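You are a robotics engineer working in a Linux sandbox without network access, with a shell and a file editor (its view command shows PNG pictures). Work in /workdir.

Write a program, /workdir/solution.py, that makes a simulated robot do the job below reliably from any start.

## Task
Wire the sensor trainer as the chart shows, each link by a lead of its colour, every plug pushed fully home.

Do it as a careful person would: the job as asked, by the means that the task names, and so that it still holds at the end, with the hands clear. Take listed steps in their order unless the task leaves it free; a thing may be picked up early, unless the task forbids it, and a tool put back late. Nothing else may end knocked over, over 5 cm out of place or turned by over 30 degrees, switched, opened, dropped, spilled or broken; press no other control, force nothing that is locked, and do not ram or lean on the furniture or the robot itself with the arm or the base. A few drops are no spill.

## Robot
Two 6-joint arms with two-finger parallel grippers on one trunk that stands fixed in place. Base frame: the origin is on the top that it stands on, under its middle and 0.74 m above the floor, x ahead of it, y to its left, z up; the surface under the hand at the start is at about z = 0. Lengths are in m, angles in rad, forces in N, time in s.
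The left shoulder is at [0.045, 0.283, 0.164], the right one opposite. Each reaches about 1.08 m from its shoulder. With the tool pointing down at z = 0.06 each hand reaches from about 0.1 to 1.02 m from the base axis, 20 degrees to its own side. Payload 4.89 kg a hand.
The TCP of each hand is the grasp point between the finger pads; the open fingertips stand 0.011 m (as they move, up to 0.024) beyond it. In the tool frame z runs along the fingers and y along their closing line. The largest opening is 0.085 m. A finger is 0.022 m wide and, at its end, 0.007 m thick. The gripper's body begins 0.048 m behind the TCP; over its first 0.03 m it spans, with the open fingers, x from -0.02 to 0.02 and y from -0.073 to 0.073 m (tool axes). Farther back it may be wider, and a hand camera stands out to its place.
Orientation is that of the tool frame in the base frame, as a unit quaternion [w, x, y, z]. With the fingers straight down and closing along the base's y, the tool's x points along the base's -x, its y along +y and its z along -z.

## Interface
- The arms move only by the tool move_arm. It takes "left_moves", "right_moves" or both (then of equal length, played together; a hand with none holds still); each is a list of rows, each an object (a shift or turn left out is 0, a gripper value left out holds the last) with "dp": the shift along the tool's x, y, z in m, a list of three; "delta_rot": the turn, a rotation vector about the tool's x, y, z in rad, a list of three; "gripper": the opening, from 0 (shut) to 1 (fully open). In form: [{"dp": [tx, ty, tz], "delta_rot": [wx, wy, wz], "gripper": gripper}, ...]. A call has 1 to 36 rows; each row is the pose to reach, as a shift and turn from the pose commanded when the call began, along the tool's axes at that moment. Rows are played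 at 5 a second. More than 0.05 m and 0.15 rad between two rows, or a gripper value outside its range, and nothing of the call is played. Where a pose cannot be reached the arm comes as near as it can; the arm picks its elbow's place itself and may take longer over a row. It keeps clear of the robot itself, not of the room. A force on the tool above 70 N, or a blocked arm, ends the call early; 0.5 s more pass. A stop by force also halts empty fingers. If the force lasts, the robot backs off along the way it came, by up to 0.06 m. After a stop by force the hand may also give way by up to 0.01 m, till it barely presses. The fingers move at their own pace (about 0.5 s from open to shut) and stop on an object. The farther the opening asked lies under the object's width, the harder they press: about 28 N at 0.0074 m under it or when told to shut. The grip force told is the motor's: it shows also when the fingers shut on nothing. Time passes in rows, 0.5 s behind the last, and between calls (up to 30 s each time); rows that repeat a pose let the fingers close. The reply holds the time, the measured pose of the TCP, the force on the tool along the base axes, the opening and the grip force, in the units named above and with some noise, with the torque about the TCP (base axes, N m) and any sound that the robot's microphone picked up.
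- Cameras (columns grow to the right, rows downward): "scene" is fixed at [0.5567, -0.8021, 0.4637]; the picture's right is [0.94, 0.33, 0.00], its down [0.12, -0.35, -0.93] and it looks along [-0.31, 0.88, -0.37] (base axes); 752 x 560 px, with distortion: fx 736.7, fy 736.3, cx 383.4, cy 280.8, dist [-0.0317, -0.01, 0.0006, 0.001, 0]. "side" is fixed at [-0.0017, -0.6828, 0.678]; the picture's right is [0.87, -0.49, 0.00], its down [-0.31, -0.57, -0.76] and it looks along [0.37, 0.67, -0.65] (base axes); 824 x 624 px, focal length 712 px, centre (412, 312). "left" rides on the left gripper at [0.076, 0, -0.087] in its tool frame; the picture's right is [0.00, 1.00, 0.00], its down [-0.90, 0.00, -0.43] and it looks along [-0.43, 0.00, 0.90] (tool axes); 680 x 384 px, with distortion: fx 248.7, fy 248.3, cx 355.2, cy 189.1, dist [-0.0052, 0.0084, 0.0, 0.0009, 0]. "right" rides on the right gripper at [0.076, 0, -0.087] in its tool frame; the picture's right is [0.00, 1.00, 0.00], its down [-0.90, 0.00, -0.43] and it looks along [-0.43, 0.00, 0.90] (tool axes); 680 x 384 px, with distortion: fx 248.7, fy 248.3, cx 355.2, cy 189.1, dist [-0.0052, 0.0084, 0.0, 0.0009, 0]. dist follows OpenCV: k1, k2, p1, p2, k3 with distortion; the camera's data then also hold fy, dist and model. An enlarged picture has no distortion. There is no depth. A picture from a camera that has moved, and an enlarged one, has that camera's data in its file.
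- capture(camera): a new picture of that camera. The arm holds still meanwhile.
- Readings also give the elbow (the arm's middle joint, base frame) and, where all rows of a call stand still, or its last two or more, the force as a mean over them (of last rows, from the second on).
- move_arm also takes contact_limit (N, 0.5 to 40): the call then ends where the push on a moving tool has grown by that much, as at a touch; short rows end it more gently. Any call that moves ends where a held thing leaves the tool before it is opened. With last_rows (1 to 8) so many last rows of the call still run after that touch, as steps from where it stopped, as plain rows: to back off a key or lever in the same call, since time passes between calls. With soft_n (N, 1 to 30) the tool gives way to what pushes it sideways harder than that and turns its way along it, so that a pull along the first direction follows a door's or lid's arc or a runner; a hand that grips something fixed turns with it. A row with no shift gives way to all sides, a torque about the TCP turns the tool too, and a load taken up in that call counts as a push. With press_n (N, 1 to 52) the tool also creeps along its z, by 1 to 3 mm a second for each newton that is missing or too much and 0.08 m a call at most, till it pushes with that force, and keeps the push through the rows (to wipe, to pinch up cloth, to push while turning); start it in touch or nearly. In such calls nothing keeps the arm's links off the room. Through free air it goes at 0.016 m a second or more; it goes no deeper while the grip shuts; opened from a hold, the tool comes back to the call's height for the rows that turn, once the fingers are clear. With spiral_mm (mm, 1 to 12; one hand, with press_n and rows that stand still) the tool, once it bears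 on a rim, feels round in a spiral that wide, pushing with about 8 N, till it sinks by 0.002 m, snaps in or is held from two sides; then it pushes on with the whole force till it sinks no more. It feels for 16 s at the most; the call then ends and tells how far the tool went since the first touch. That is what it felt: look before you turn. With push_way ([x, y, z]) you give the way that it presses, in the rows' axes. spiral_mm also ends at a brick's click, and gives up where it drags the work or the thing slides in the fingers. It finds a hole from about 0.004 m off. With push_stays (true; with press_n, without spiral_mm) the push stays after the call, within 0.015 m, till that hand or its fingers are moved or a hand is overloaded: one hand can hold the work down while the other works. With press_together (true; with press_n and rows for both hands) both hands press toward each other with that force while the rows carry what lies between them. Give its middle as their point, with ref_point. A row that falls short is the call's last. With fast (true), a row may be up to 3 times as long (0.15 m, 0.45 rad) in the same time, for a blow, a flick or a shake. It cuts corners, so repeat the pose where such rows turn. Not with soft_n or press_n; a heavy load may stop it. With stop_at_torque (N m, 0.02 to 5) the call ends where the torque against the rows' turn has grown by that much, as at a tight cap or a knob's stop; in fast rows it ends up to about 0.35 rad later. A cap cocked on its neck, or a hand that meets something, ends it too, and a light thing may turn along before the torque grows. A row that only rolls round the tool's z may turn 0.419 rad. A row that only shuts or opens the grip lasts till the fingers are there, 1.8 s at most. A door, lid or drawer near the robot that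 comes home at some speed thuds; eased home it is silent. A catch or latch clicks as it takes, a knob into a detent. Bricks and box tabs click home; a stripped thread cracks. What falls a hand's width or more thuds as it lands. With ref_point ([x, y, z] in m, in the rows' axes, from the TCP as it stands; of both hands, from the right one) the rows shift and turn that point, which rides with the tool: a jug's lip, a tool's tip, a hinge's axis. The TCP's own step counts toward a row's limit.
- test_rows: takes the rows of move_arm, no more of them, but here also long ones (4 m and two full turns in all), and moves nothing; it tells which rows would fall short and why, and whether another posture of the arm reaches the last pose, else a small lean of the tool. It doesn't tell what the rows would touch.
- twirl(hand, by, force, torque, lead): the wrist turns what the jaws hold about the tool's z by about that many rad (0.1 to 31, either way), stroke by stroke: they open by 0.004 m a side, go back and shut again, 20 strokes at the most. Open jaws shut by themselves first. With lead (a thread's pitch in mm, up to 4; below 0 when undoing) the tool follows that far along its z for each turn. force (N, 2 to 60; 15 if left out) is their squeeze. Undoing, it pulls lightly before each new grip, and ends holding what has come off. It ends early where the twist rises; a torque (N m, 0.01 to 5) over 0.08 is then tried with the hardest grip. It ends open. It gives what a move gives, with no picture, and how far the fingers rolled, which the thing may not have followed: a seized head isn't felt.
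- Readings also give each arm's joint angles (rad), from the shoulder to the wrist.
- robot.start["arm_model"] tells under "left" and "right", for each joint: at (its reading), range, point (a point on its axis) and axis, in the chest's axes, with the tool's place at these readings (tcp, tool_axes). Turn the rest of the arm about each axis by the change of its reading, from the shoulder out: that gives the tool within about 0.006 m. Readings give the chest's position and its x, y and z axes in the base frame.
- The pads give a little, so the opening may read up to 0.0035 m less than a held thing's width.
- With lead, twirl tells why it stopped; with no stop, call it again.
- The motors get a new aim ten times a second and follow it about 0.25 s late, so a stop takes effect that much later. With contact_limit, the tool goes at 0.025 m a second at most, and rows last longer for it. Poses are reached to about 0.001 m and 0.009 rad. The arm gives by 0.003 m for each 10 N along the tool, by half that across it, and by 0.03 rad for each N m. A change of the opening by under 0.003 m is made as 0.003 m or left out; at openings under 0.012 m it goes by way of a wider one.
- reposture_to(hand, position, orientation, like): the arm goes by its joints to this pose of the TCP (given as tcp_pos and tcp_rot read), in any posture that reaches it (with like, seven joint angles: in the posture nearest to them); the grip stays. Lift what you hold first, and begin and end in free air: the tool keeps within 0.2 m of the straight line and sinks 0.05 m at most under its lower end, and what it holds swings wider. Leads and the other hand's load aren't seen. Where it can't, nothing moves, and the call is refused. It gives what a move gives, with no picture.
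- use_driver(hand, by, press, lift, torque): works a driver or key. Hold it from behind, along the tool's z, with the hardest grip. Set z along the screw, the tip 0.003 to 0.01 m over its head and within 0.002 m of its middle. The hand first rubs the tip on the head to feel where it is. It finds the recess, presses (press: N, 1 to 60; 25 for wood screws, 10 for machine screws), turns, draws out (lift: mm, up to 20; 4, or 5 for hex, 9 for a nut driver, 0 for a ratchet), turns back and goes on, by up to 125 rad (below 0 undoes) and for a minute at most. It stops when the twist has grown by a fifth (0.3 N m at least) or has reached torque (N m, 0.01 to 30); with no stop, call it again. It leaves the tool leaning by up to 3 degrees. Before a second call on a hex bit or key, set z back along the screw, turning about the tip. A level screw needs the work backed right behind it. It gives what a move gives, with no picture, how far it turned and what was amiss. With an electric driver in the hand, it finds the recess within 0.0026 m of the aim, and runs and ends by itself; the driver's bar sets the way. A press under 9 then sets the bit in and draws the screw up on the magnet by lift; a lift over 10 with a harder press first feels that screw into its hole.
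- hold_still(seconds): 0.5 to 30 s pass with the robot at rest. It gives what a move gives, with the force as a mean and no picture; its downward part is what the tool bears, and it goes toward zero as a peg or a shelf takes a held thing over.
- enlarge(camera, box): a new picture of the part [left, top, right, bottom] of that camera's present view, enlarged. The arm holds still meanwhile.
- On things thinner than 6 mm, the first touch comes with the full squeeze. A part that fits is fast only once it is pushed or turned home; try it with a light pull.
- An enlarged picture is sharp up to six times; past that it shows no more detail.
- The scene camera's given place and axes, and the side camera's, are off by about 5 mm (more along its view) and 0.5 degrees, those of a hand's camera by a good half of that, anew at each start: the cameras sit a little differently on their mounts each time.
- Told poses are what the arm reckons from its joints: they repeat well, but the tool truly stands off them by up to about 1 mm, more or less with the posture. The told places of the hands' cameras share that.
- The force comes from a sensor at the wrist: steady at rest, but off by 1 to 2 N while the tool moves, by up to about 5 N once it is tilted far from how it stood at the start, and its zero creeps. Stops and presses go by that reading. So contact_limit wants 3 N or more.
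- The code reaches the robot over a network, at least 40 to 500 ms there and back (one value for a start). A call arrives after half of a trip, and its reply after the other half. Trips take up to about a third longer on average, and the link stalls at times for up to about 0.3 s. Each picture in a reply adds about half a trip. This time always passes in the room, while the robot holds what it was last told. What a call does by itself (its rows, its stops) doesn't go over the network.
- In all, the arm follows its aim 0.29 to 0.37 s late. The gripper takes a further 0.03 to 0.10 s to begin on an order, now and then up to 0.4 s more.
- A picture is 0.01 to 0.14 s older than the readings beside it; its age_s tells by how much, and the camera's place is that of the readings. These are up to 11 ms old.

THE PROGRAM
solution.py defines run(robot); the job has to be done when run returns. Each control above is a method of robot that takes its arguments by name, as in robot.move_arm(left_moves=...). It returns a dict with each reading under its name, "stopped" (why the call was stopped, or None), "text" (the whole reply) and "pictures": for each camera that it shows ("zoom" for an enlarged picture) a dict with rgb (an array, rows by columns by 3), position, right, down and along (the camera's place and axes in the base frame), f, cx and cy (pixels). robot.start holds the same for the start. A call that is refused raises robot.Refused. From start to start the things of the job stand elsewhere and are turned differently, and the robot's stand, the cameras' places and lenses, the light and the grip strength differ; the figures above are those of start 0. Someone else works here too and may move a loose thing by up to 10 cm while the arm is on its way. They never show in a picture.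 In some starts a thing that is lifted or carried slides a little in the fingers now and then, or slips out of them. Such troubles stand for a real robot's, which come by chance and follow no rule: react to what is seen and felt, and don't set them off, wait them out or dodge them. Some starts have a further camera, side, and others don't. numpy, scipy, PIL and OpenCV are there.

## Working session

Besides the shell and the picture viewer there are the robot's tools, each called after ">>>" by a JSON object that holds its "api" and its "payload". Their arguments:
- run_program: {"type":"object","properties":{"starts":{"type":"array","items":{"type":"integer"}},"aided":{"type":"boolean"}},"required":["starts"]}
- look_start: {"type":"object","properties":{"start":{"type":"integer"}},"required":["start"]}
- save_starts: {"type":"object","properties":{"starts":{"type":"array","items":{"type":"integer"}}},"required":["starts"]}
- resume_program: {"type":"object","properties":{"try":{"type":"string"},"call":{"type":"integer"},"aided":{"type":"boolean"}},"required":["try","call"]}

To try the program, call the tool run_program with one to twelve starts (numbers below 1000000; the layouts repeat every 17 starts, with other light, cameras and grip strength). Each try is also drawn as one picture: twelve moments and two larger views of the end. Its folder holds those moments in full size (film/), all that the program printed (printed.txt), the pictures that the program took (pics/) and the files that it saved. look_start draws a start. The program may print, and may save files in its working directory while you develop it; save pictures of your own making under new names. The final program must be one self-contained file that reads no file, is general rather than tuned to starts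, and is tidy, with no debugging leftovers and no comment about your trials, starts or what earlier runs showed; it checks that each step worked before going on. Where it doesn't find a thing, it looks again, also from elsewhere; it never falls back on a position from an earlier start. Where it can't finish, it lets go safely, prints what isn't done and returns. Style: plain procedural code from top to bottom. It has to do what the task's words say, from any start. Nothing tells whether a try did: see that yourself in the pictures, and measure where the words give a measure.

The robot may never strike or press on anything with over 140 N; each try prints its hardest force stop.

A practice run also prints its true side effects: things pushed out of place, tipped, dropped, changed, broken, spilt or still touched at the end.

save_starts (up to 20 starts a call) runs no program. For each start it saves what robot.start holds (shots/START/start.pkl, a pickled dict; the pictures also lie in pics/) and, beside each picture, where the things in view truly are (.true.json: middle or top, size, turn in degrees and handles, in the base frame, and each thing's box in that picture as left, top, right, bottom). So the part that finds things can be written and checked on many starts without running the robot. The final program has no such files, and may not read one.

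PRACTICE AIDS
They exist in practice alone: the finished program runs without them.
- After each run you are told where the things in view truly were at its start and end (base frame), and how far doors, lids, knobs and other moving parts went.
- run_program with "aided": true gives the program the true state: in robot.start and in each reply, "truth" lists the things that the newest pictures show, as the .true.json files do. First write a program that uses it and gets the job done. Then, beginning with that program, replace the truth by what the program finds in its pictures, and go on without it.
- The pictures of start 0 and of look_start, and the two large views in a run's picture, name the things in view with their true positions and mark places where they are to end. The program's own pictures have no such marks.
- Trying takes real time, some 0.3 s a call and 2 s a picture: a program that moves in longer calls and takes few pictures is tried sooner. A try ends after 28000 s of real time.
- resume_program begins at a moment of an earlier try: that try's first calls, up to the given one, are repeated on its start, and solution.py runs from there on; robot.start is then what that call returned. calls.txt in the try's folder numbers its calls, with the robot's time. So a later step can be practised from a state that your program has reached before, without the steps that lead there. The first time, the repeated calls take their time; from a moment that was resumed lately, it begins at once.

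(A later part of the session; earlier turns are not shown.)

View /workdir/tmp/side0.png

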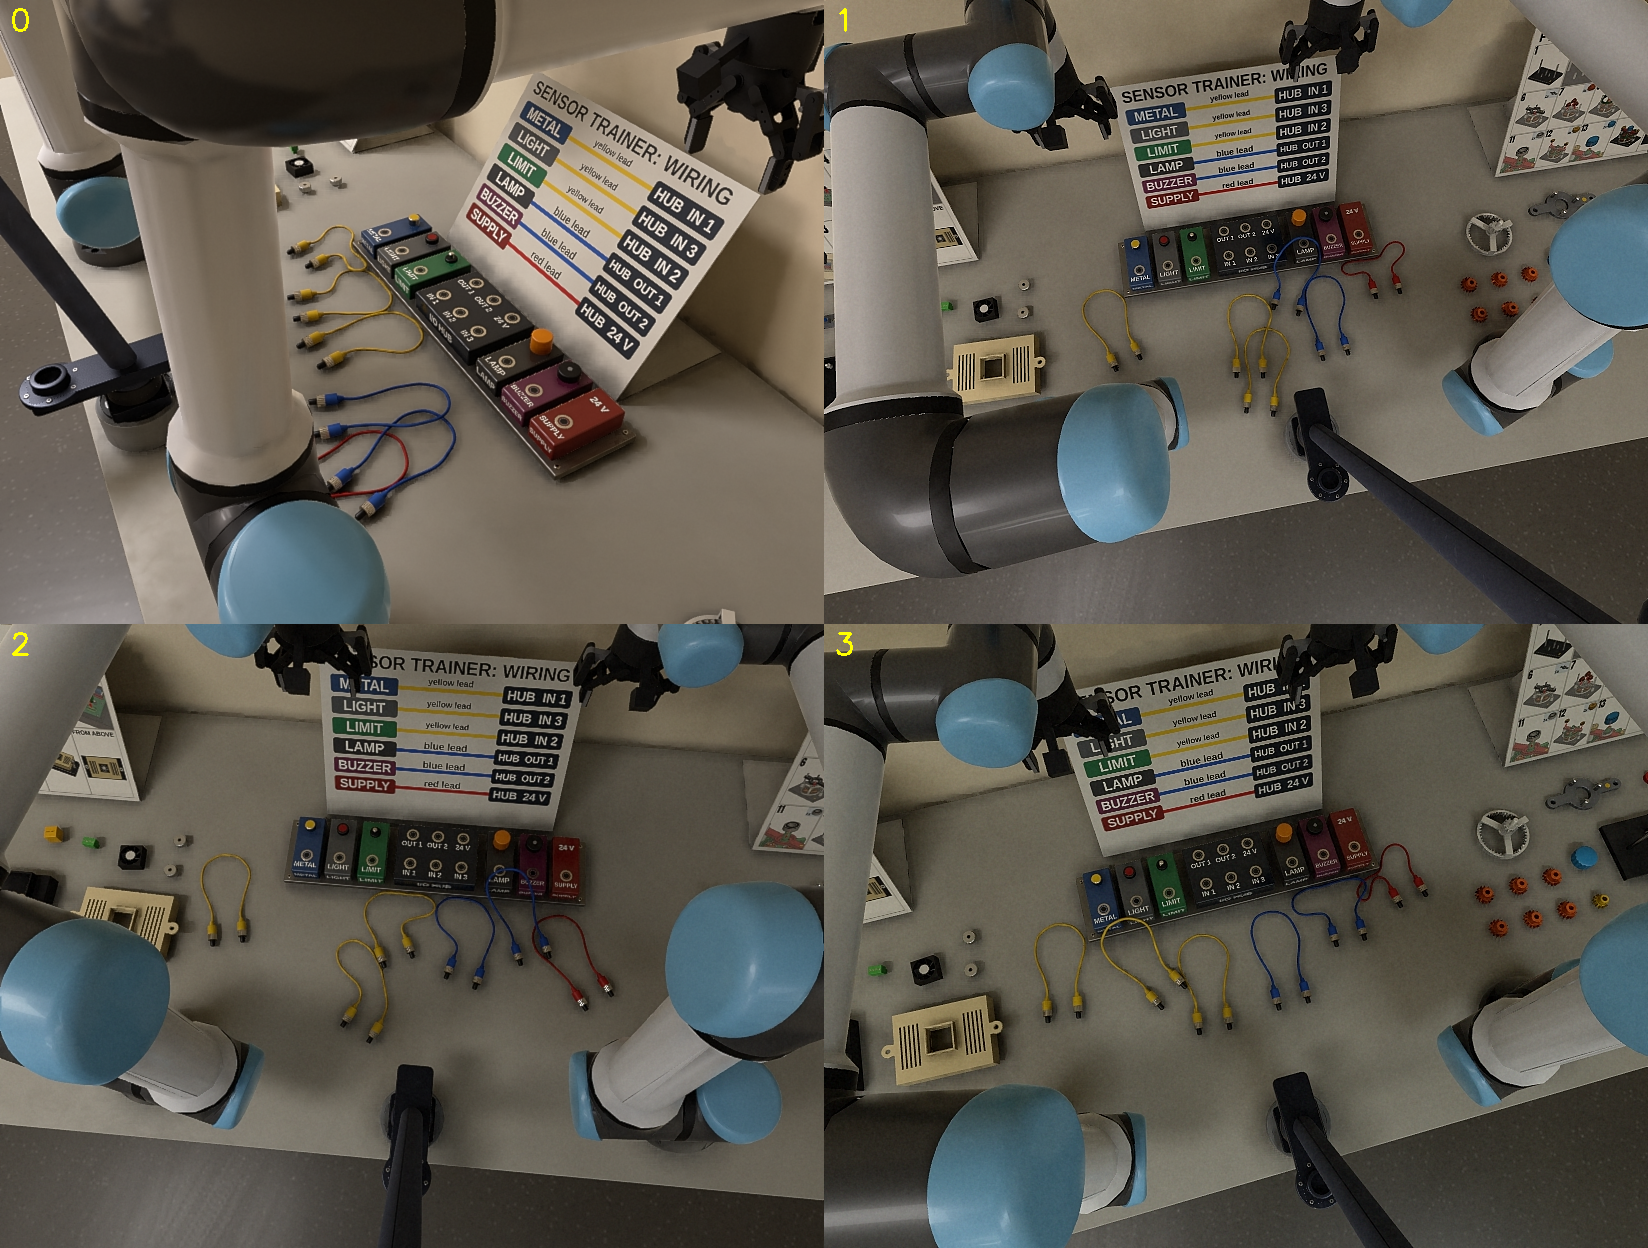

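View /workdir/tmp/side4.png

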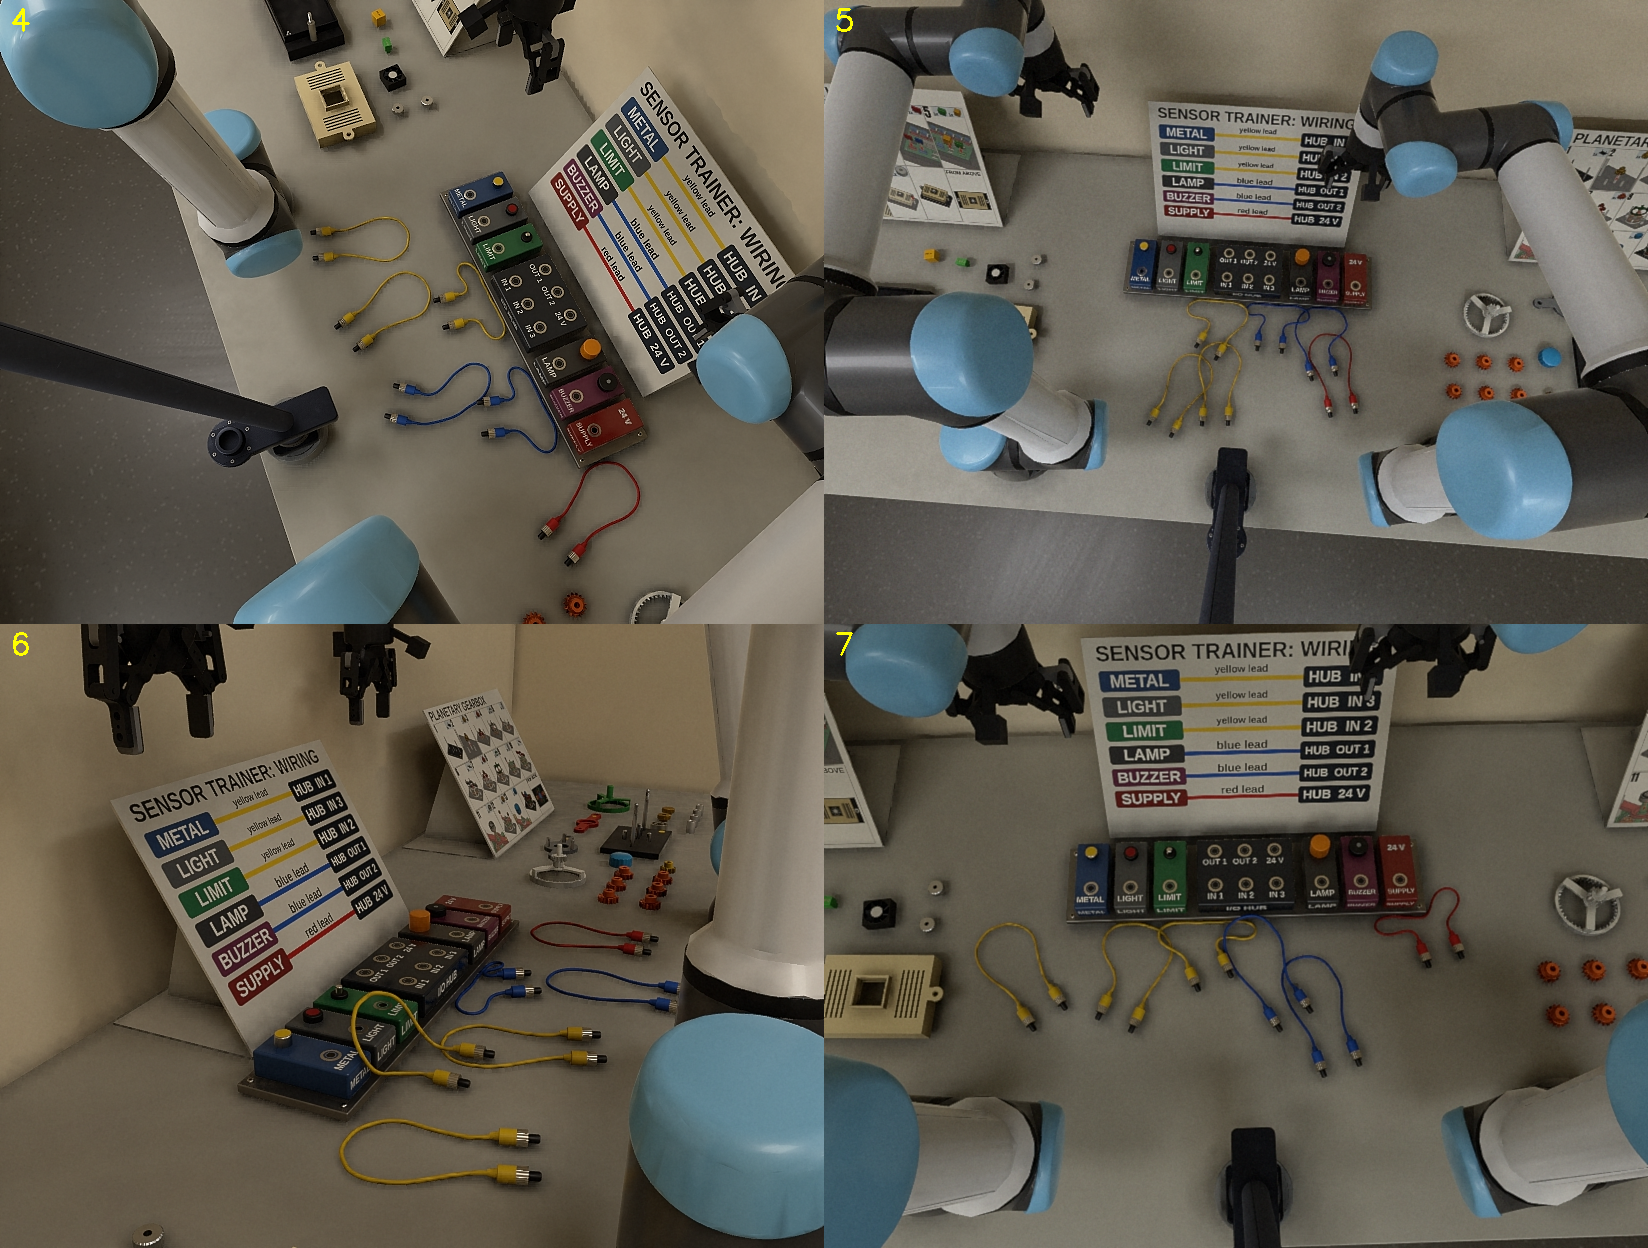

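View /workdir/tmp/side8.png

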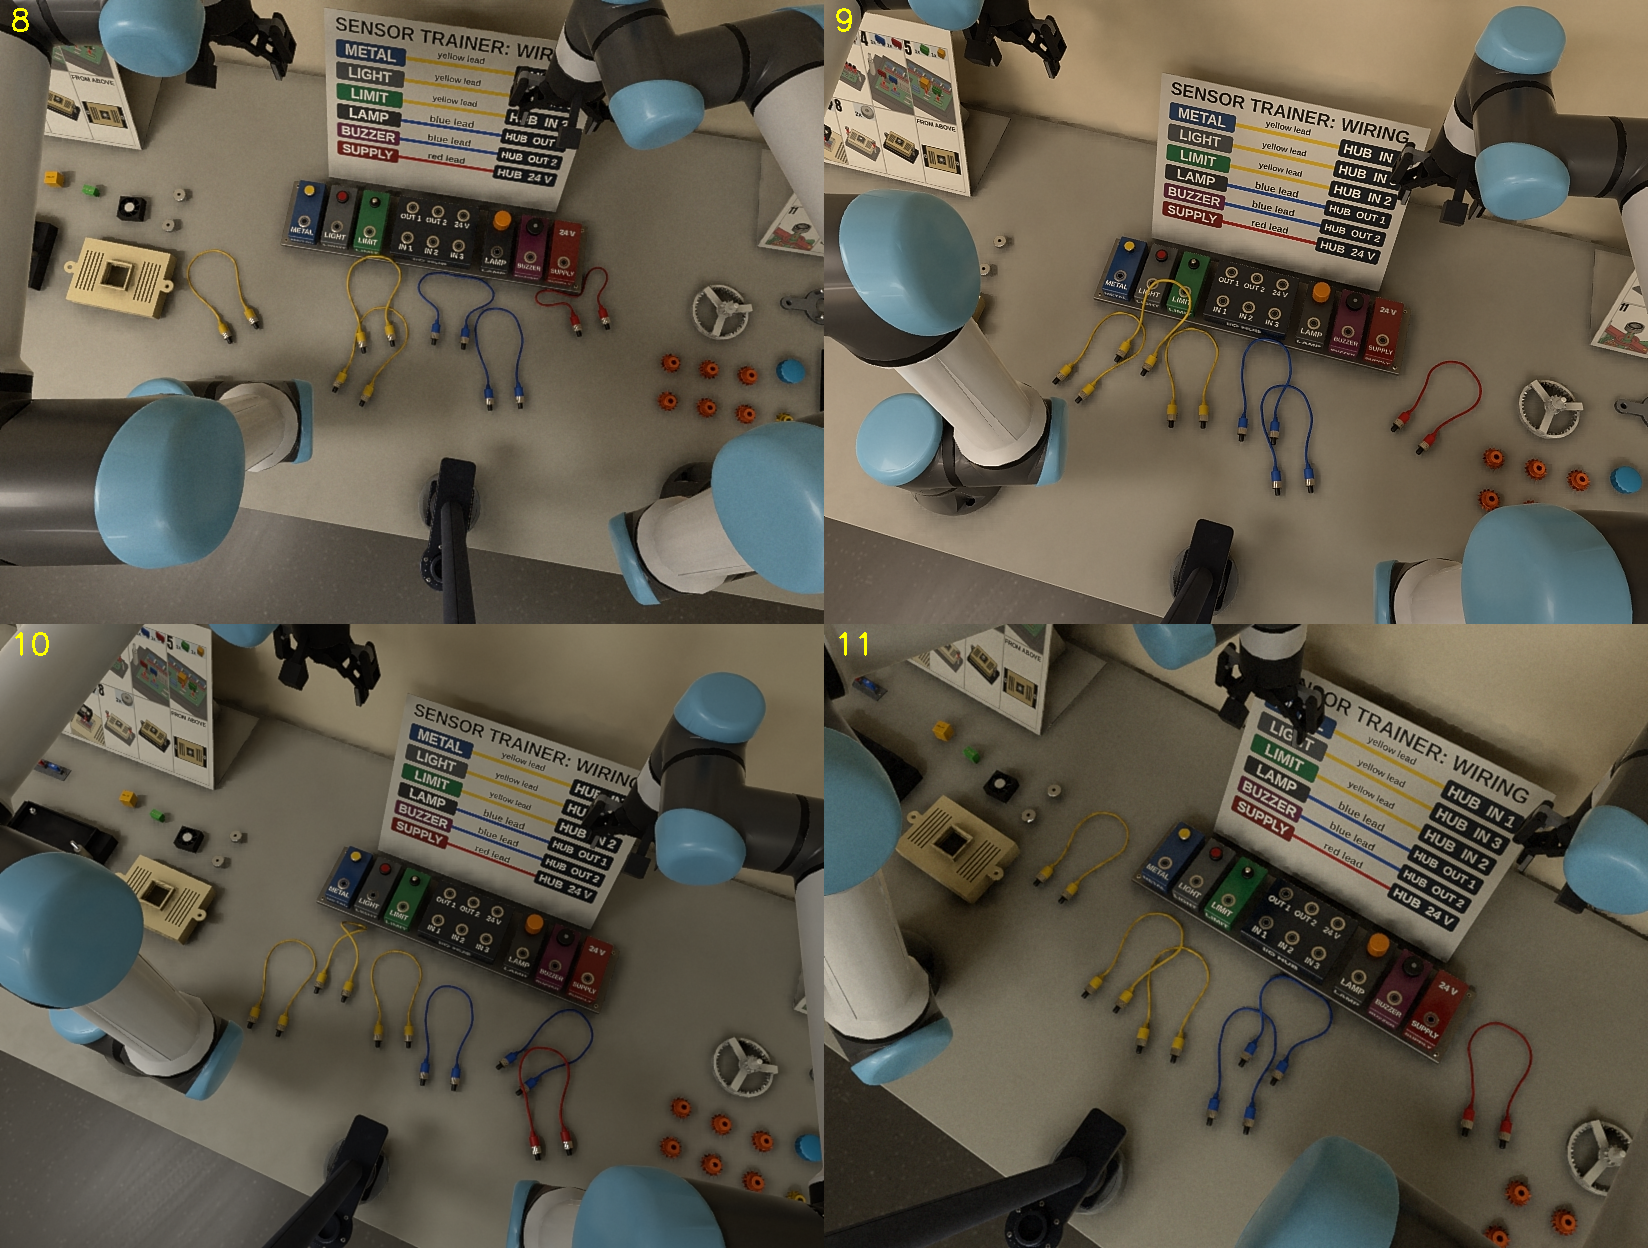

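View /workdir/tmp/side12.png

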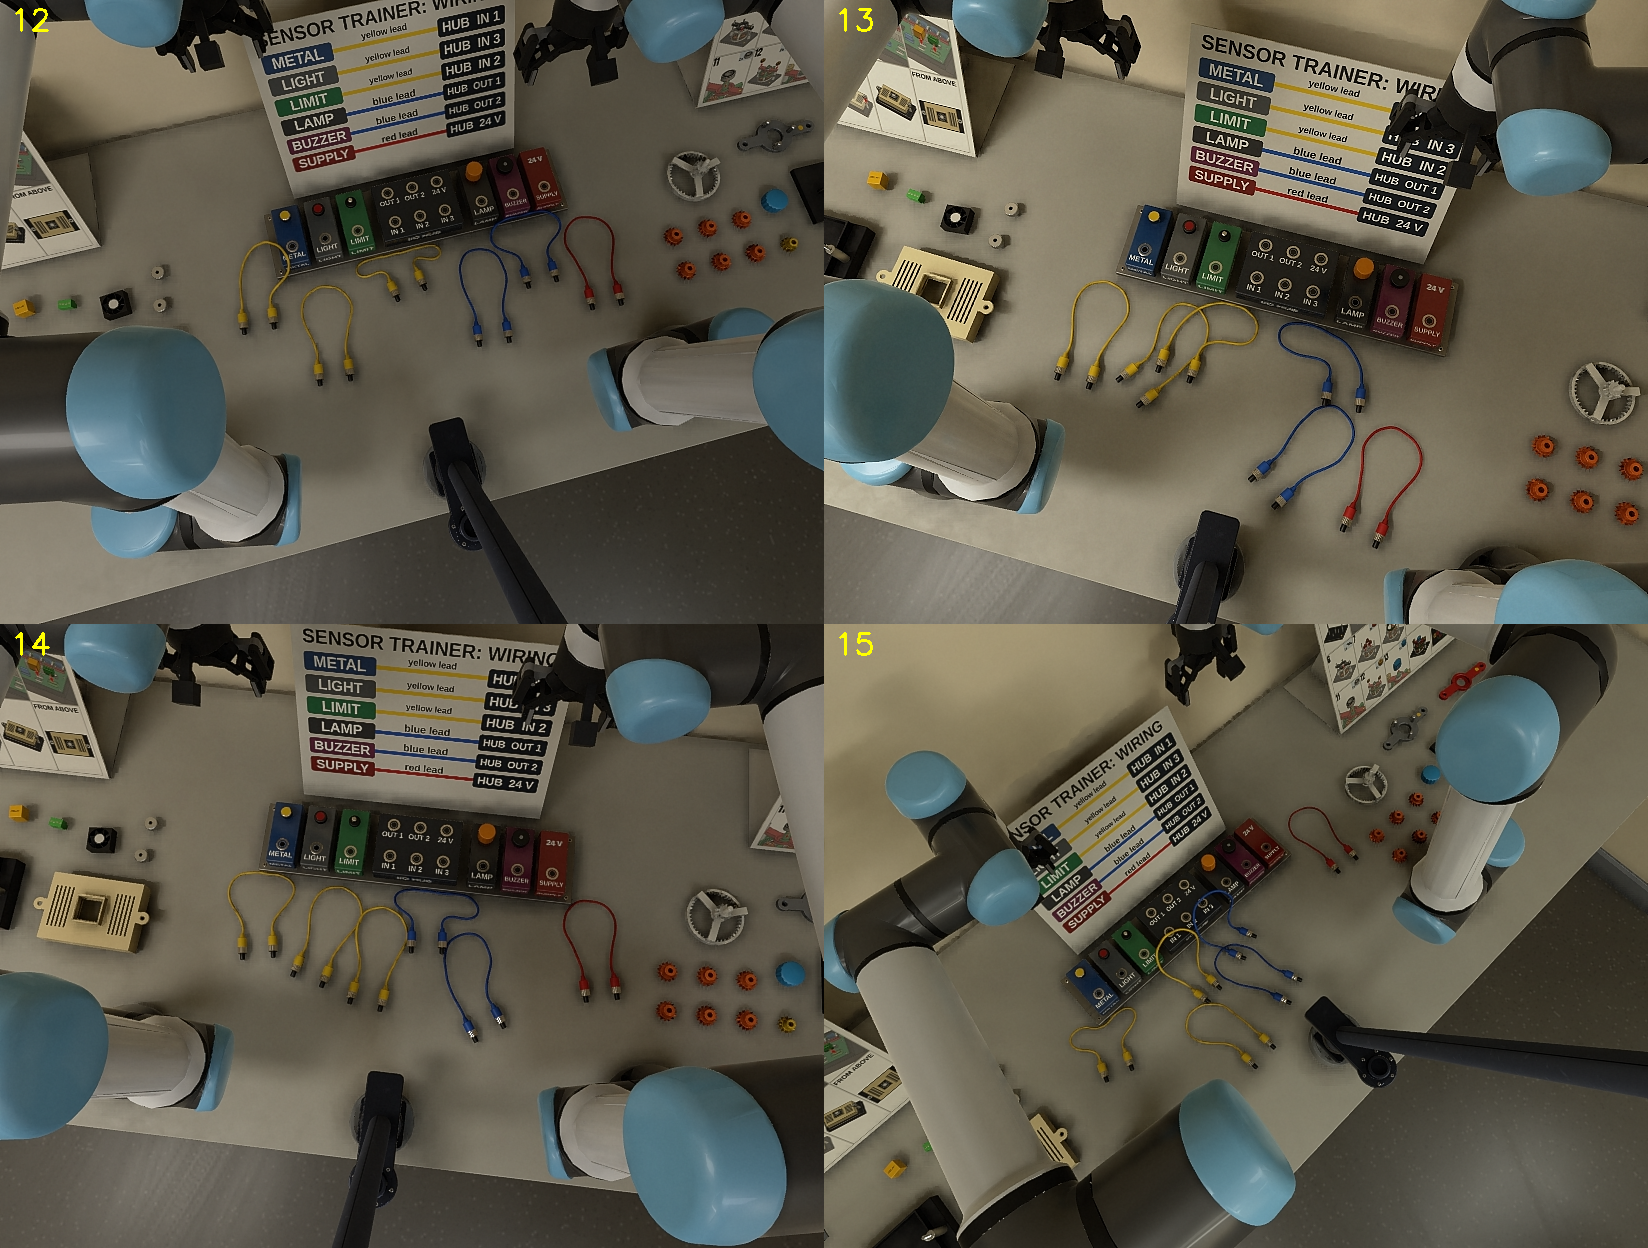

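View /workdir/tmp/side16.png

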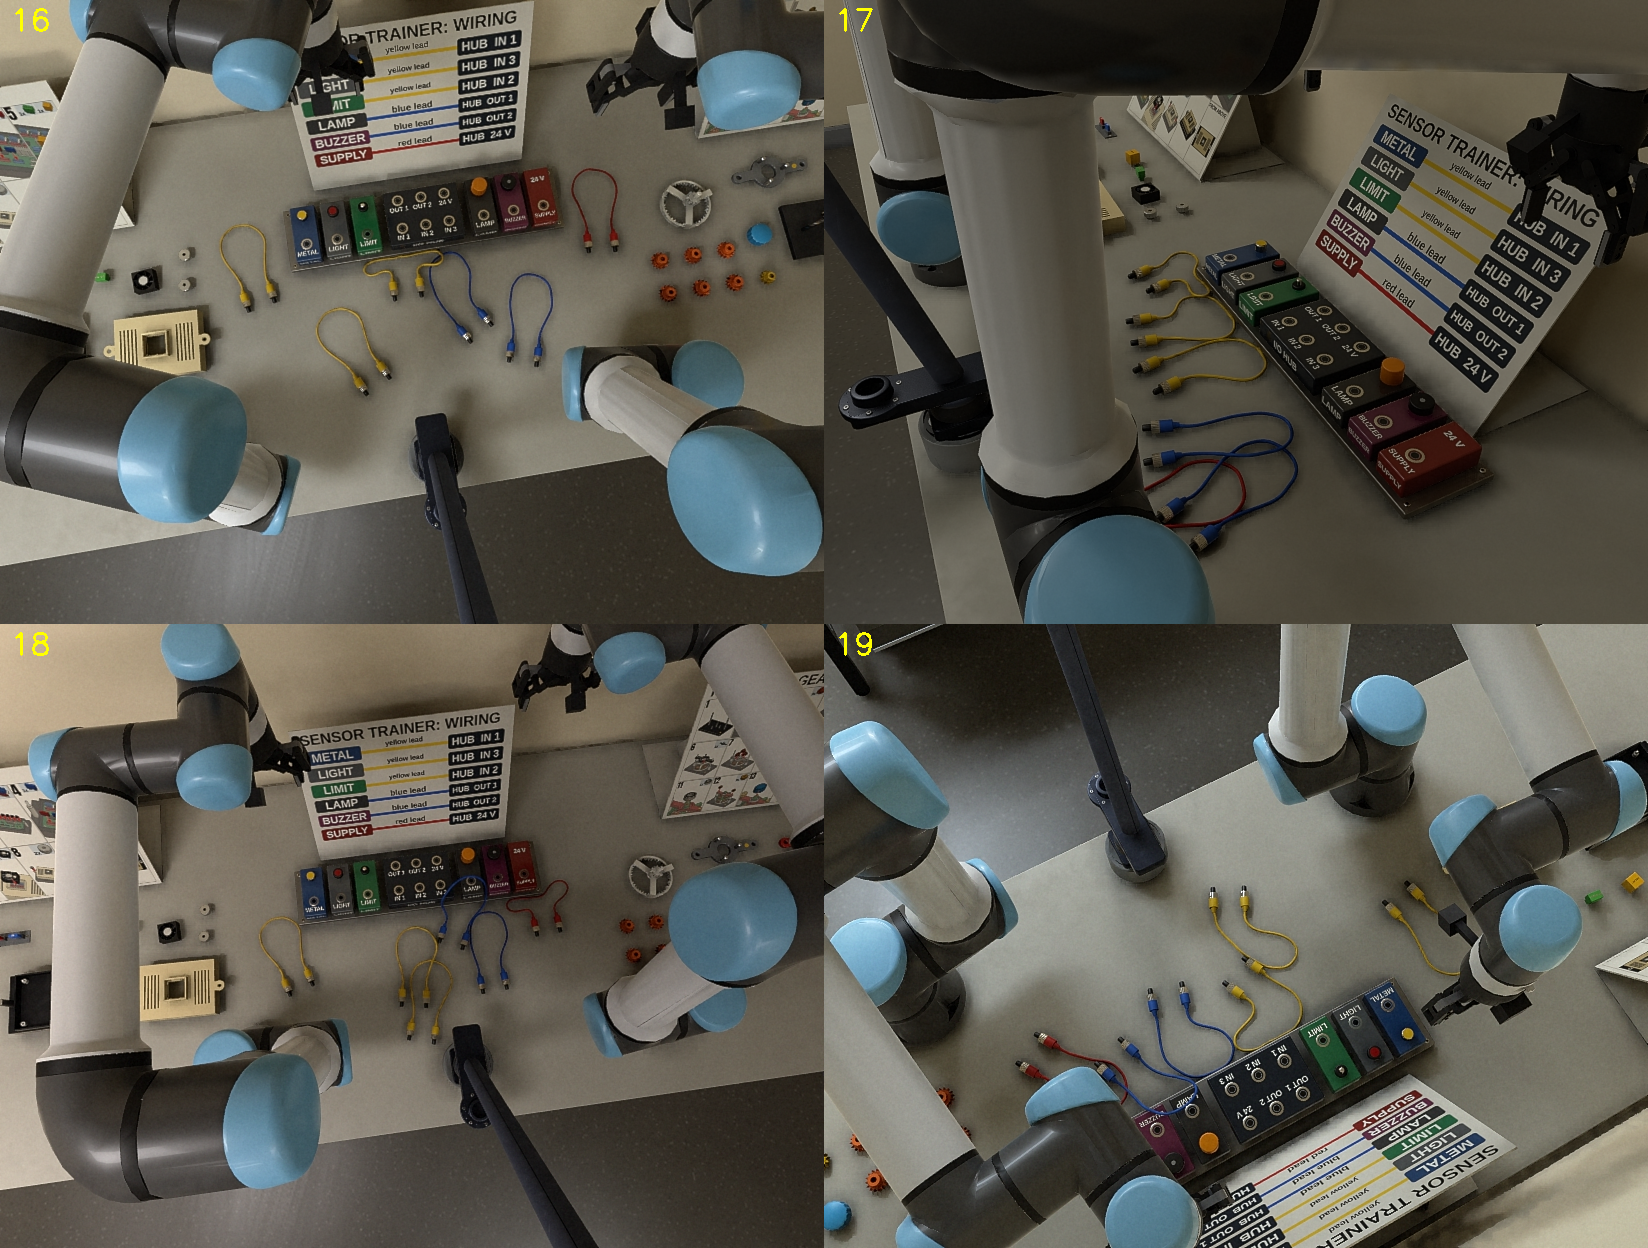

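```bash
cd /workdir; python3 -c "
import json,glob
names=set()
for i in range(17):
    th={}
    for f in glob.glob(f'shots/{i}/pics/*.true.json'):
        d=json.load(open(f))
        for t in d['things']:
            names.add(t['name'])
            if 'plug' in t['name']: th[tuple(t['centre'])]=t
    print(i,len(th),' '.join(f\"{t['name'][0]}({t['centre'][0]:.2f},{t['centre'][1]:.2f},{t['centre'][2]*1000:.0f};{t['yaw']+90:.0f},{t.get('tilt')})\" for t in sorted(th.values(),key=lambda t:-t['centre'][1])))
print(names, d.keys())
"
```

```text
0 10 y(0.31,0.25,8;12,90) y(0.32,0.20,8;12,90) y(0.26,0.13,8;-12,90) y(0.25,0.08,8;-12,90) y(0.24,0.03,8;10,90) y(0.24,-0.02,8;9,90) b(0.21,-0.08,7;-19,90) b(0.19,-0.13,8;-14,87) b(0.17,-0.21,7;18,90) b(0.19,-0.25,8;17,90)
1 10 y(0.21,0.35,8;17,90) y(0.22,0.30,8;17,90) y(0.15,0.11,8;-10,90) y(0.08,0.10,8;-17,90) y(0.15,0.06,7;-10,90) y(0.07,0.06,8;-17,90) b(0.28,0.01,8;-25,90) b(0.26,-0.04,8;-25,90) b(0.16,-0.06,8;3,90) b(0.16,-0.11,8;3,90)
2 10 y(0.28,0.37,8;13,90) y(0.29,0.32,8;13,90) y(0.16,0.12,8;-26,90) y(0.27,0.08,8;25,90) y(0.13,0.07,8;-26,90) y(0.29,0.03,8;25,90) b(0.26,-0.04,8;-16,90) b(0.24,-0.09,8;-16,90) b(0.29,-0.16,8;20,90) b(0.31,-0.21,8;20,90)
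3 10 y(0.29,0.36,8;-6,90) y(0.28,0.30,8;-7,90) y(0.26,0.18,7;28,90) y(0.28,0.13,8;28,90) y(0.20,0.11,8;-5,90) y(0.20,0.06,8;-5,90) b(0.21,-0.03,8;-1,90) b(0.21,-0.08,8;-1,90) b(0.29,-0.15,8;-2,90) b(0.29,-0.21,8;-2,90)
4 10 y(0.16,0.32,8;-15,90) y(0.15,0.28,8;-15,90) y(0.14,0.15,8;16,90) y(0.32,0.12,8;-6,90) y(0.15,0.10,8;16,90) y(0.31,0.07,8;-6,90) b(0.19,-0.00,8;-38,90) b(0.16,-0.04,8;-38,90) b(0.31,-0.07,8;-17,90) b(0.29,-0.12,8;-17,90)
5 10 y(0.13,0.17,8;-24,90) y(0.11,0.12,8;-24,90) y(0.30,0.09,8;-26,90) y(0.14,0.07,8;0,88) y(0.27,0.04,7;-27,90) y(0.14,0.01,8;0,90) b(0.30,-0.04,8;-2,90) b(0.30,-0.09,8;-2,90) b(0.25,-0.15,8;15,90) b(0.26,-0.20,8;15,90)
6 10 y(0.22,0.28,8;17,90) y(0.24,0.23,8;17,90) y(0.33,0.17,7;1,90) y(0.32,0.10,7;6,90) y(0.21,0.07,8;19,90) y(0.23,0.02,8;19,90) b(0.32,-0.06,8;30,90) b(0.15,-0.09,8;-3,90) b(0.34,-0.10,8;30,90) b(0.14,-0.14,8;-3,90)
7 10 y(0.24,0.31,8;35,90) y(0.27,0.27,8;35,90) y(0.26,0.20,8;-23,90) y(0.24,0.16,8;-23,90) y(0.30,0.08,8;22,90) y(0.32,0.03,8;22,90) b(0.23,-0.04,8;30,90) b(0.26,-0.08,8;30,90) b(0.17,-0.10,8;15,90) b(0.18,-0.15,8;15,90)
8 10 y(0.22,0.43,8;40,90) y(0.25,0.39,8;39,90) y(0.17,0.21,8;-17,90) y(0.24,0.19,8;21,89) y(0.15,0.17,8;-17,90) y(0.26,0.14,8;22,90) b(0.28,0.07,8;1,90) b(0.28,0.01,8;1,90) b(0.18,-0.04,8;13,90) b(0.19,-0.09,8;13,90)
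9 10 y(0.25,0.32,8;-24,90) y(0.23,0.27,8;-24,90) y(0.31,0.23,8;-13,90) y(0.30,0.18,8;-13,90) y(0.23,0.12,8;14,90) y(0.24,0.07,8;14,90) b(0.23,0.01,8;9,90) b(0.24,-0.05,8;9,90) b(0.17,-0.07,8;19,90) b(0.18,-0.12,8;19,90)
10 10 y(0.15,0.27,8;7,90) y(0.16,0.22,8;7,90) y(0.25,0.19,7;5,90) y(0.26,0.14,7;5,90) y(0.21,0.06,8;22,90) y(0.23,0.01,8;22,90) b(0.18,-0.04,8;14,90) b(0.19,-0.09,8;14,90) b(0.25,-0.16,8;-31,90) b(0.23,-0.20,8;-31,90)
11 10 y(0.32,0.34,8;-2,90) y(0.32,0.28,8;-3,90) y(0.21,0.16,8;-5,90) y(0.22,0.11,8;-1,88) y(0.19,0.05,8;21,90) y(0.21,0.00,8;18,90) b(0.26,-0.09,8;2,90) b(0.16,-0.09,8;20,90) b(0.18,-0.14,8;20,90) b(0.26,-0.14,8;2,90)
12 10 y(0.33,0.29,8;-4,90) y(0.32,0.24,8;-4,90) y(0.21,0.18,8;-5,90) y(0.20,0.13,8;-5,90) y(0.32,0.02,8;9,90) y(0.33,-0.03,8;9,90) b(0.21,-0.10,8;-7,90) b(0.20,-0.15,8;-7,90) b(0.28,-0.21,8;-1,90) b(0.28,-0.26,8;-1,90)
13 10 y(0.22,0.30,8;-1,90) y(0.22,0.25,8;-1,90) y(0.24,0.20,8;-35,90) y(0.21,0.15,8;-35,90) y(0.27,0.15,8;-4,90) y(0.27,0.10,8;-4,90) b(0.15,-0.04,8;-34,90) b(0.12,-0.08,8;-34,90) b(0.29,-0.11,8;3,91) b(0.29,-0.16,8;4,90)
14 10 y(0.25,0.27,8;10,90) y(0.26,0.22,8;10,90) y(0.23,0.17,8;-14,90) y(0.22,0.12,8;-14,90) y(0.20,0.07,8;-8,90) y(0.19,0.02,8;-8,90) b(0.30,-0.01,8;5,90) b(0.30,-0.06,8;5,90) b(0.16,-0.12,8;33,90) b(0.18,-0.17,8;33,90)
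15 10 y(0.27,0.36,8;-19,90) y(0.25,0.32,8;-19,90) y(0.09,0.15,8;3,90) y(0.24,0.13,8;9,90) y(0.09,0.10,8;3,90) y(0.25,0.09,7;2,90) b(0.26,0.02,8;21,90) b(0.13,0.02,8;19,90) b(0.28,-0.03,8;21,90) b(0.15,-0.03,8;20,90)
16 10 y(0.34,0.31,8;11,90) y(0.35,0.26,8;11,90) y(0.15,0.12,8;26,90) y(0.17,0.07,8;26,90) y(0.32,0.03,8;-1,90) y(0.32,-0.03,8;-1,90) b(0.21,-0.09,8;30,90) b(0.24,-0.14,8;29,90) b(0.17,-0.17,8;-19,90) b(0.15,-0.22,8;-19,90)
{'blue lead', 'blue plug', 'red lead', 'yellow plug', 'yellow lead'} dict_keys(['time_s', 'things'])
```

```bash
cd /workdir; cat > solution.py <<'EOF'
import numpy as np, pickle, time
from scipy.spatial.transform import Rotation as Rot

def pose(r, h):
    q = r[h+'_tcp_rot']
    return np.array(r[h+'_tcp_pos'], float), Rot.from_quat([q[1], q[2], q[3], q[0]]).as_matrix()

DOWN = np.diag([-1., 1, -1])
def ori(pitch, yaw=0):
    return Rot.from_euler('z', yaw).as_matrix() @ Rot.from_euler('y', pitch).as_matrix() @ DOWN

def run(robot):
    st = {'r': robot.start}
    def go(h, p, R, g=None):
        p0, R0 = pose(st['r'], h)
        dp = R0.T @ (np.array(p) - p0); w = Rot.from_matrix(R0.T @ R).as_rotvec()
        n = int(max(np.linalg.norm(dp)/0.04, np.linalg.norm(w)/0.13)) + 1
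        rows = [dict(dp=list(dp*(i+1)/n), delta_rot=list(w*(i+1)/n)) for i in range(n)]
        if g is not None:
            for x in rows: x['gripper'] = g
        t = time.time()
        st['r'] = robot.move_arm(**{h+'_moves': rows})
        print('go', p, time.time()-t, list(st['r'].get('pictures', {})))
        print(st['r']['text'])
    print(robot.start.keys(), dir(robot))
    go('right', [0.40, -0.30, 0.25], ori(0.44))
    go('right', [0.40, -0.05, 0.2], ori(0.44))
    r = robot.capture(camera='right'); print(r['text']); print(r.keys())
    r = robot.enlarge(camera='right', box=[170, 96, 510, 288]); print(r['text'])
    print({k: (v if k != 'rgb' else v.shape) for k, v in r['pictures']['zoom'].items()})
    go('right', [0.47, -0.05, 0.09], ori(0.3))
    r = robot.capture(camera='right')
    r = robot.enlarge(camera='right', box=[255, 90, 455, 240])
    print({k: (v if k != 'rgb' else v.shape) for k, v in r['pictures']['zoom'].items()})
    go('right', [0.30, -0.05, 0.15], ori(0.3))
    go('right', [0.21, -0.02, 0.04], ori(-0.3))
    r = robot.capture(camera='right')
    r = robot.enlarge(camera='right', box=[280, 160, 430, 310])
    print({k: (v if k != 'rgb' else v.shape) for k, v in r['pictures']['zoom'].items()})
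    print(r.get('truth'))
    r = robot.capture(camera='scene')
EOF
```

```text
(no output)
```

>>> {"api": "run_program", "payload": {"starts": [0], "aided": true}}

```text
start 0: the program ran to its end; ended at 13 s after 12 calls; force stops 0; side effects: none; picture: runs/002_start0/film.png
truly, at the start (base frame, m): yellow lead middle [0.374, 0.217, 0.004]; yellow plug middle [0.307, 0.248, 0.008], turned -78.0 degrees; yellow plug middle [0.318, 0.197, 0.008], turned -78.0 degrees; yellow lead middle [0.343, 0.099, 0.003]; yellow plug middle [0.264, 0.13, 0.008], turned -102.0 degrees; yellow plug middle [0.253, 0.079, 0.008], turned -102.0 degrees; yellow lead middle [0.332, 0.0, 0.003]; yellow plug middle [0.236, 0.03, 0.008], turned -80.0 degrees; yellow plug middle [0.245, -0.021, 0.008], turned -81.0 degrees; blue lead middle [0.29, -0.139, 0.006]; blue plug middle [0.208, -0.084, 0.007], turned -109.0 degrees; blue plug middle [0.191, -0.134, 0.008], turned -104.0 degrees; blue lead middle [0.269, -0.2, 0.004]; blue plug middle [0.17, -0.206, 0.007], turned -72.0 degrees; blue plug middle [0.188, -0.254, 0.008], turned -73.0 degrees; red lead middle [0.203, -0.193, 0.003]
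truly, at the end (base frame, m): yellow lead middle [0.374, 0.217, 0.004]; yellow plug middle [0.307, 0.248, 0.008], turned -78.0 degrees; yellow plug middle [0.318, 0.197, 0.008], turned -78.0 degrees; yellow lead middle [0.343, 0.099, 0.003]; yellow plug middle [0.264, 0.13, 0.008], turned -102.0 degrees; yellow plug middle [0.253, 0.079, 0.008], turned -102.0 degrees; yellow lead middle [0.332, 0.0, 0.003]; yellow plug middle [0.236, 0.03, 0.008], turned -80.0 degrees; yellow plug middle [0.245, -0.021, 0.008], turned -81.0 degrees; blue lead middle [0.29, -0.139, 0.006]; blue plug middle [0.208, -0.084, 0.007], turned -109.0 degrees; blue plug middle [0.191, -0.134, 0.008], turned -104.0 degrees; blue lead middle [0.269, -0.2, 0.004]; blue plug middle [0.17, -0.206, 0.007], turned -72.0 degrees; blue plug middle [0.188, -0.254, 0.008], turned -73.0 degrees; red lead middle [0.203, -0.193, 0.003]
low lead', 'centre': [0.374, 0.217, 0.004], 'corners': [[0.327, 0.252, 0.007], [0.362, 0.148, 0.007], [0.38, 0.149, 0.005], [0.394, 0.281, 0.002]], 'top_z': 0.007}, {'name': 'yellow plug', 'centre': [0.307, 0.248, 0.008], 'size': [0.015, 0.015, 0.045], 'yaw': -78.0, 'tilt': 90, 'foot_top_z': [0.0, 0.015]}, {'name': 'yellow plug', 'centre': [0.318, 0.197, 0.008], 'size': [0.015, 0.015, 0.045], 'yaw': -78.0, 'tilt': 90, 'foot_top_z': [0.0, 0.015]}, {'name': 'yellow lead', 'centre': [0.343, 0.099, 0.003], 'corners': [[0.273, 0.075, 0.007], [0.368, 0.048, 0.002], [0.379, 0.141, 0.002], [0.284, 0.125, 0.007]], 'top_z': 0.007}, {'name': 'yellow plug', 'centre': [0.264, 0.13, 0.008], 'size': [0.015, 0.015, 0.045], 'yaw': -102.0, 'tilt': 90, 'foot_top_z': [0.0, 0.015]}, {'name': 'yellow plug', 'centre': [0.253, 0.079, 0.008], 'size': [0.015, 0.015, 0.045], 'yaw': -102.0, 'tilt': 90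, 'foot_top_z': [0.0, 0.015]}, {'name': 'yellow lead', 'centre': [0.332, 0.0, 0.003], 'corners': [[0.256, 0.033, 0.007], [0.265, -0.017, 0.007], [0.377, -0.038, 0.002], [0.369, 0.031, 0.002]], 'top_z': 0.007}, {'name': 'yellow plug', 'centre': [0.236, 0.03, 0.008], 'size': [0.015, 0.015, 0.045], 'yaw': -80.0, 'tilt': 90, 'foot_top_z': [0.0, 0.015]}, {'name': 'yellow plug', 'centre': [0.245, -0.021, 0.008], 'size': [0.015, 0.015, 0.045], 'yaw': -81.0, 'tilt': 90, 'foot_top_z': [0.0, 0.015]}, {'name': 'blue lead', 'centre': [0.29, -0.139, 0.006], 'corners': [[0.211, -0.139, 0.009], [0.328, -0.18, 0.009], [0.347, -0.129, 0.002], [0.228, -0.091, 0.007]], 'top_z': 0.012}, {'name': 'blue plug', 'centre': [0.208, -0.084, 0.007], 'size': [0.015, 0.015, 0.045], 'yaw': -109.0, 'tilt': 90, 'foot_top_z': [-0.001, 0.016]}, {'name': 'blue plug', 'centre': [0.191, -0.134, 0.008], 'size': [0.015, 0.015, 0.045], 'yaw': -104.0, 'tilt': 87, 'foot_top_z': [-0.002, 0.018]}, {'name': 'blue lead', 'centre': [0.269, -0.2, 0.004], 'corners': [[0.19, -0.199, 0.007], [0.207, -0.248, 0.007], [0.324, -0.209, 0.002], [0.308, -0.157, 0.004]], 'top_z': 0.007}, {'name': 'blue plug', 'centre': [0.17, -0.206, 0.007], 'size': [0.015, 0.015, 0.045], 'yaw': -72.0, 'tilt': 90, 'foot_top_z': [-0.001, 0.016]}, {'name': 'blue plug', 'centre': [0.188, -0.254, 0.008], 'size': [0.015, 0.015, 0.045], 'yaw': -73.0, 'tilt': 90, 'foot_top_z': [0.0, 0.015]}, {'name': 'red lead', 'centre': [0.203, -0.193, 0.003], 'corners': [[0.127, -0.216, 0.007], [0.244, -0.229, 0.002], [0.251, -0.166, 0.002], [0.131, -0.164, 0.007]], 'top_z': 0.007}]
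```

```bash
cd /workdir; ls runs/002_start0 runs/002_start0/*/; cat runs/002_start0/calls.txt | cut -c1-200; cut -c1-400 runs/002_start0/printed.txt | grep -v "^left\|^chest" | head -90
```

```text
runs/002_start0:
calls.txt
film
film.png
pics
printed.txt
solution.py

runs/002_start0/film/:
00_0s.png
01_0s.png
02_7s.png
03_7s.png
04_7s.png
05_12s.png
06_12s.png
07_12s.png
08_12s.png
09_12s.png
10_13s.png
11_13s.png

runs/002_start0/pics/:
000_left.json
000_left.png
000_right.json
000_right.png
000_scene.json
000_scene.png
000_side.json
000_side.png
003_right.json
003_right.png
004_zoom.json
004_zoom.png
007_right.json
007_right.png
008_zoom.json
008_zoom.png
011_right.json
011_right.png
012_zoom.json
012_zoom.png
014_scene.json
014_scene.png
1 2.1 s move_arm
2 4.4 s move_arm
3 4.6 s capture
4 5.0 s enlarge
5 6.8 s move_arm
6 7.1 s capture
7 7.4 s enlarge
8 9.5 s move_arm
9 11.4 s move_arm
10 11.6 s capture
11 12.0 s enlarge
12 12.3 s capture
dict_keys(['stopped', 'text', 'time_s', 'left_tcp_pos', 'left_tcp_rot', 'left_wrist_force', 'left_torque', 'left_gripper_width', 'left_gripper_force', 'left_joint angles', 'left_elbow', 'right_tcp_pos', 'right_tcp_rot', 'right_wrist_force', 'right_torque', 'right_gripper_width', 'right_gripper_force', 'right_joint angles', 'right_elbow', 'chest position', 'chest axes', 'truth', 'pictures', 'arm_mo
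go [0.4, -0.3, 0.25] 1.1969928741455078 []
time_s: 2.1
right_tcp_pos: [0.3997, -0.2998, 0.2501]
right_tcp_rot: [-0.219, 0.001, 0.976, 0.0]
right_wrist_force: [-0.2, 0.2, 0.0]
right_torque: [0.06, -0.05, 0.02]
right_gripper_width: 0.0851
right_gripper_force: 0.0
right_joint angles: [-0.031, -0.086, 0.0, 1.85, 1.325, 1.585, -0.026]
right_elbow: [0.0239, -0.4122, 0.588]
right joints allow a turn about the tool's z of: [2.967, -2.967]
go [0.4, -0.05, 0.2] 1.5373542308807373 []
time_s: 4.4
right_tcp_pos: [0.3995, -0.0497, 0.1996]
right_tcp_rot: [-0.22, 0.0, 0.976, -0.002]
right_wrist_force: [-0.2, 0.0, 0.2]
right_torque: [0.09, -0.07, -0.01]
right_gripper_width: 0.0851
right_gripper_force: 0.1
right_joint angles: [0.464, 0.23, 0.0, 1.651, 1.478, 1.382, 0.424]
right_elbow: [0.144, -0.3701, 0.578]
right joints allow a turn about the tool's z of: [2.618, -3.491]
taken
dict_keys(['stopped', 'text', 'taken', 'truth', 'pictures'])
2.00 times; it has an f, cx and cy of its own
{'position': array([ 0.3686, -0.0496,  0.3107]), 'right': array([-0.0011,  1.    , -0.0016]), 'down': array([1.    , 0.0012, 0.0025]), 'along': array([ 0.0025, -0.0016, -1.    ]), 'f': 496.9, 'cx': 370.9, 'cy': 186.6, 'age_s': 0.046, 'rgb': (385, 680, 3)}
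go [0.47, -0.05, 0.09] 1.0394258499145508 []
time_s: 6.8
right_tcp_pos: [0.4707, -0.0502, 0.0911]
right_tcp_rot: [-0.149, -0.001, 0.989, 0.001]
right_wrist_force: [-0.4, 0.2, 0.4]
right_torque: [0.01, -0.12, 0.01]
right_gripper_width: 0.0851
right_gripper_force: 0.1
right_joint angles: [0.431, 0.394, 0.0, 1.733, 1.854, 1.445, 0.412]
right_elbow: [0.2059, -0.3451, 0.5559]
right joints allow a turn about the tool's z of: [2.618, -3.316]
{'position': array([ 0.4239, -0.0497,  0.1957]), 'right': array([-0.003 ,  1.    ,  0.0026]), 'down': array([0.9892, 0.0026, 0.1467]), 'along': array([ 0.1467,  0.0031, -0.9892]), 'f': 636.2, 'cx': 340.8, 'cy': 254.2, 'age_s': 0.032, 'rgb': (385, 680, 3)}
go [0.3, -0.05, 0.15] 1.2296082973480225 []
time_s: 9.5
right_tcp_pos: [0.2996, -0.0498, 0.1489]
right_tcp_rot: [-0.146, -0.001, 0.989, 0.001]
right_wrist_force: [0.1, 0.0, 0.6]
right_torque: [0.05, -0.03, -0.02]
right_gripper_width: 0.0851
right_gripper_force: 0.2
right_joint angles: [0.592, 0.047, 0.0, 2.011, 1.813, 1.407, 0.571]
right_elbow: [0.0728, -0.403, 0.589]
right joints allow a turn about the tool's z of: [2.443, -3.491]
go [0.21, -0.02, 0.04] 1.0827348232269287 []
time_s: 11.4
right_tcp_pos: [0.2103, -0.0192, 0.0411]
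right_tcp_rot: [0.149, 0.003, 0.989, 0.0]
right_wrist_force: [0.0, 0.1, -0.6]
right_torque: [-0.03, -0.02, 0.02]
right_gripper_width: 0.0851
right_gripper_force: 0.1
right_joint angles: [1.042, 0.164, 0.0, 2.389, 2.709, 1.827, 1.026]
right_elbow: [0.089, -0.3561, 0.5829]
right joints allow a turn about the tool's z of: [1.92, -4.014]
{'position': array([ 0.1126, -0.0194,  0.1014]), 'right': array([0.0027, 1.    , 0.0027]), 'down': array([ 0.7374, -0.0038,  0.6754]), 'along': array([ 6.754e-01,  2.000e-04, -7.374e-01]), 'f': 636.2, 'cx': 340.8, 'cy': 74.6, 'age_s': 0.034, 'rgb': (385, 680, 3)}
[{'name': 'yellow lead', 'centre': [0.374, 0.217, 0.004], 'corners': [[0.327, 0.252, 0.007], [0.362, 0.148, 0.007], [0.38, 0.149, 0.005], [0.394, 0.281, 0.002]], 'top_z': 0.007}, {'name': 'yellow plug', 'centre': [0.307, 0.248, 0.008], 'size': [0.015, 0.015, 0.045], 'yaw': -78.0, 'tilt': 90, 'foot_top_z': [0.0, 0.015]}, {'name': 'yellow plug', 'centre': [0.318, 0.197, 0.008], 'size': [0.015, 0.015
```

```bash
cd /workdir; cat > mont.py <<'EOF'
import sys, cv2, numpy as np, os
def montage(files, out, cols=2, scale=1.0):
    ims=[cv2.imread(f) if isinstance(f,str) else f for f in files]
    ims=[cv2.resize(i,None,fx=scale,fy=scale,interpolation=cv2.INTER_AREA if scale<1 else cv2.INTER_CUBIC) for i in ims]
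    h=max(i.shape[0] for i in ims); w=max(i.shape[1] for i in ims)
    rows=(len(ims)+cols-1)//cols
    M=np.zeros((rows*h,cols*w,3),np.uint8)
    for k,i in enumerate(ims):
        if isinstance(files[k],str): cv2.putText(i,os.path.basename(files[k])[:-4],(3,12),0,0.45,(0,255,255),1)
        M[k//cols*h:k//cols*h+i.shape[0],k%cols*w:k%cols*w+i.shape[1]]=i
    cv2.imwrite(out,M)
if __name__=='__main__':
    montage(sys.argv[4:],sys.argv[1],int(sys.argv[2]),float(sys.argv[3]))
EOF
cd runs/002_start0/pics; python3 /workdir/mont.py /workdir/tmp/m.png 2 1 003_right.png 004_zoom.png 007_right.png 008_zoom.png 011_right.png 012_zoom.png
```

```text
(no output)
```

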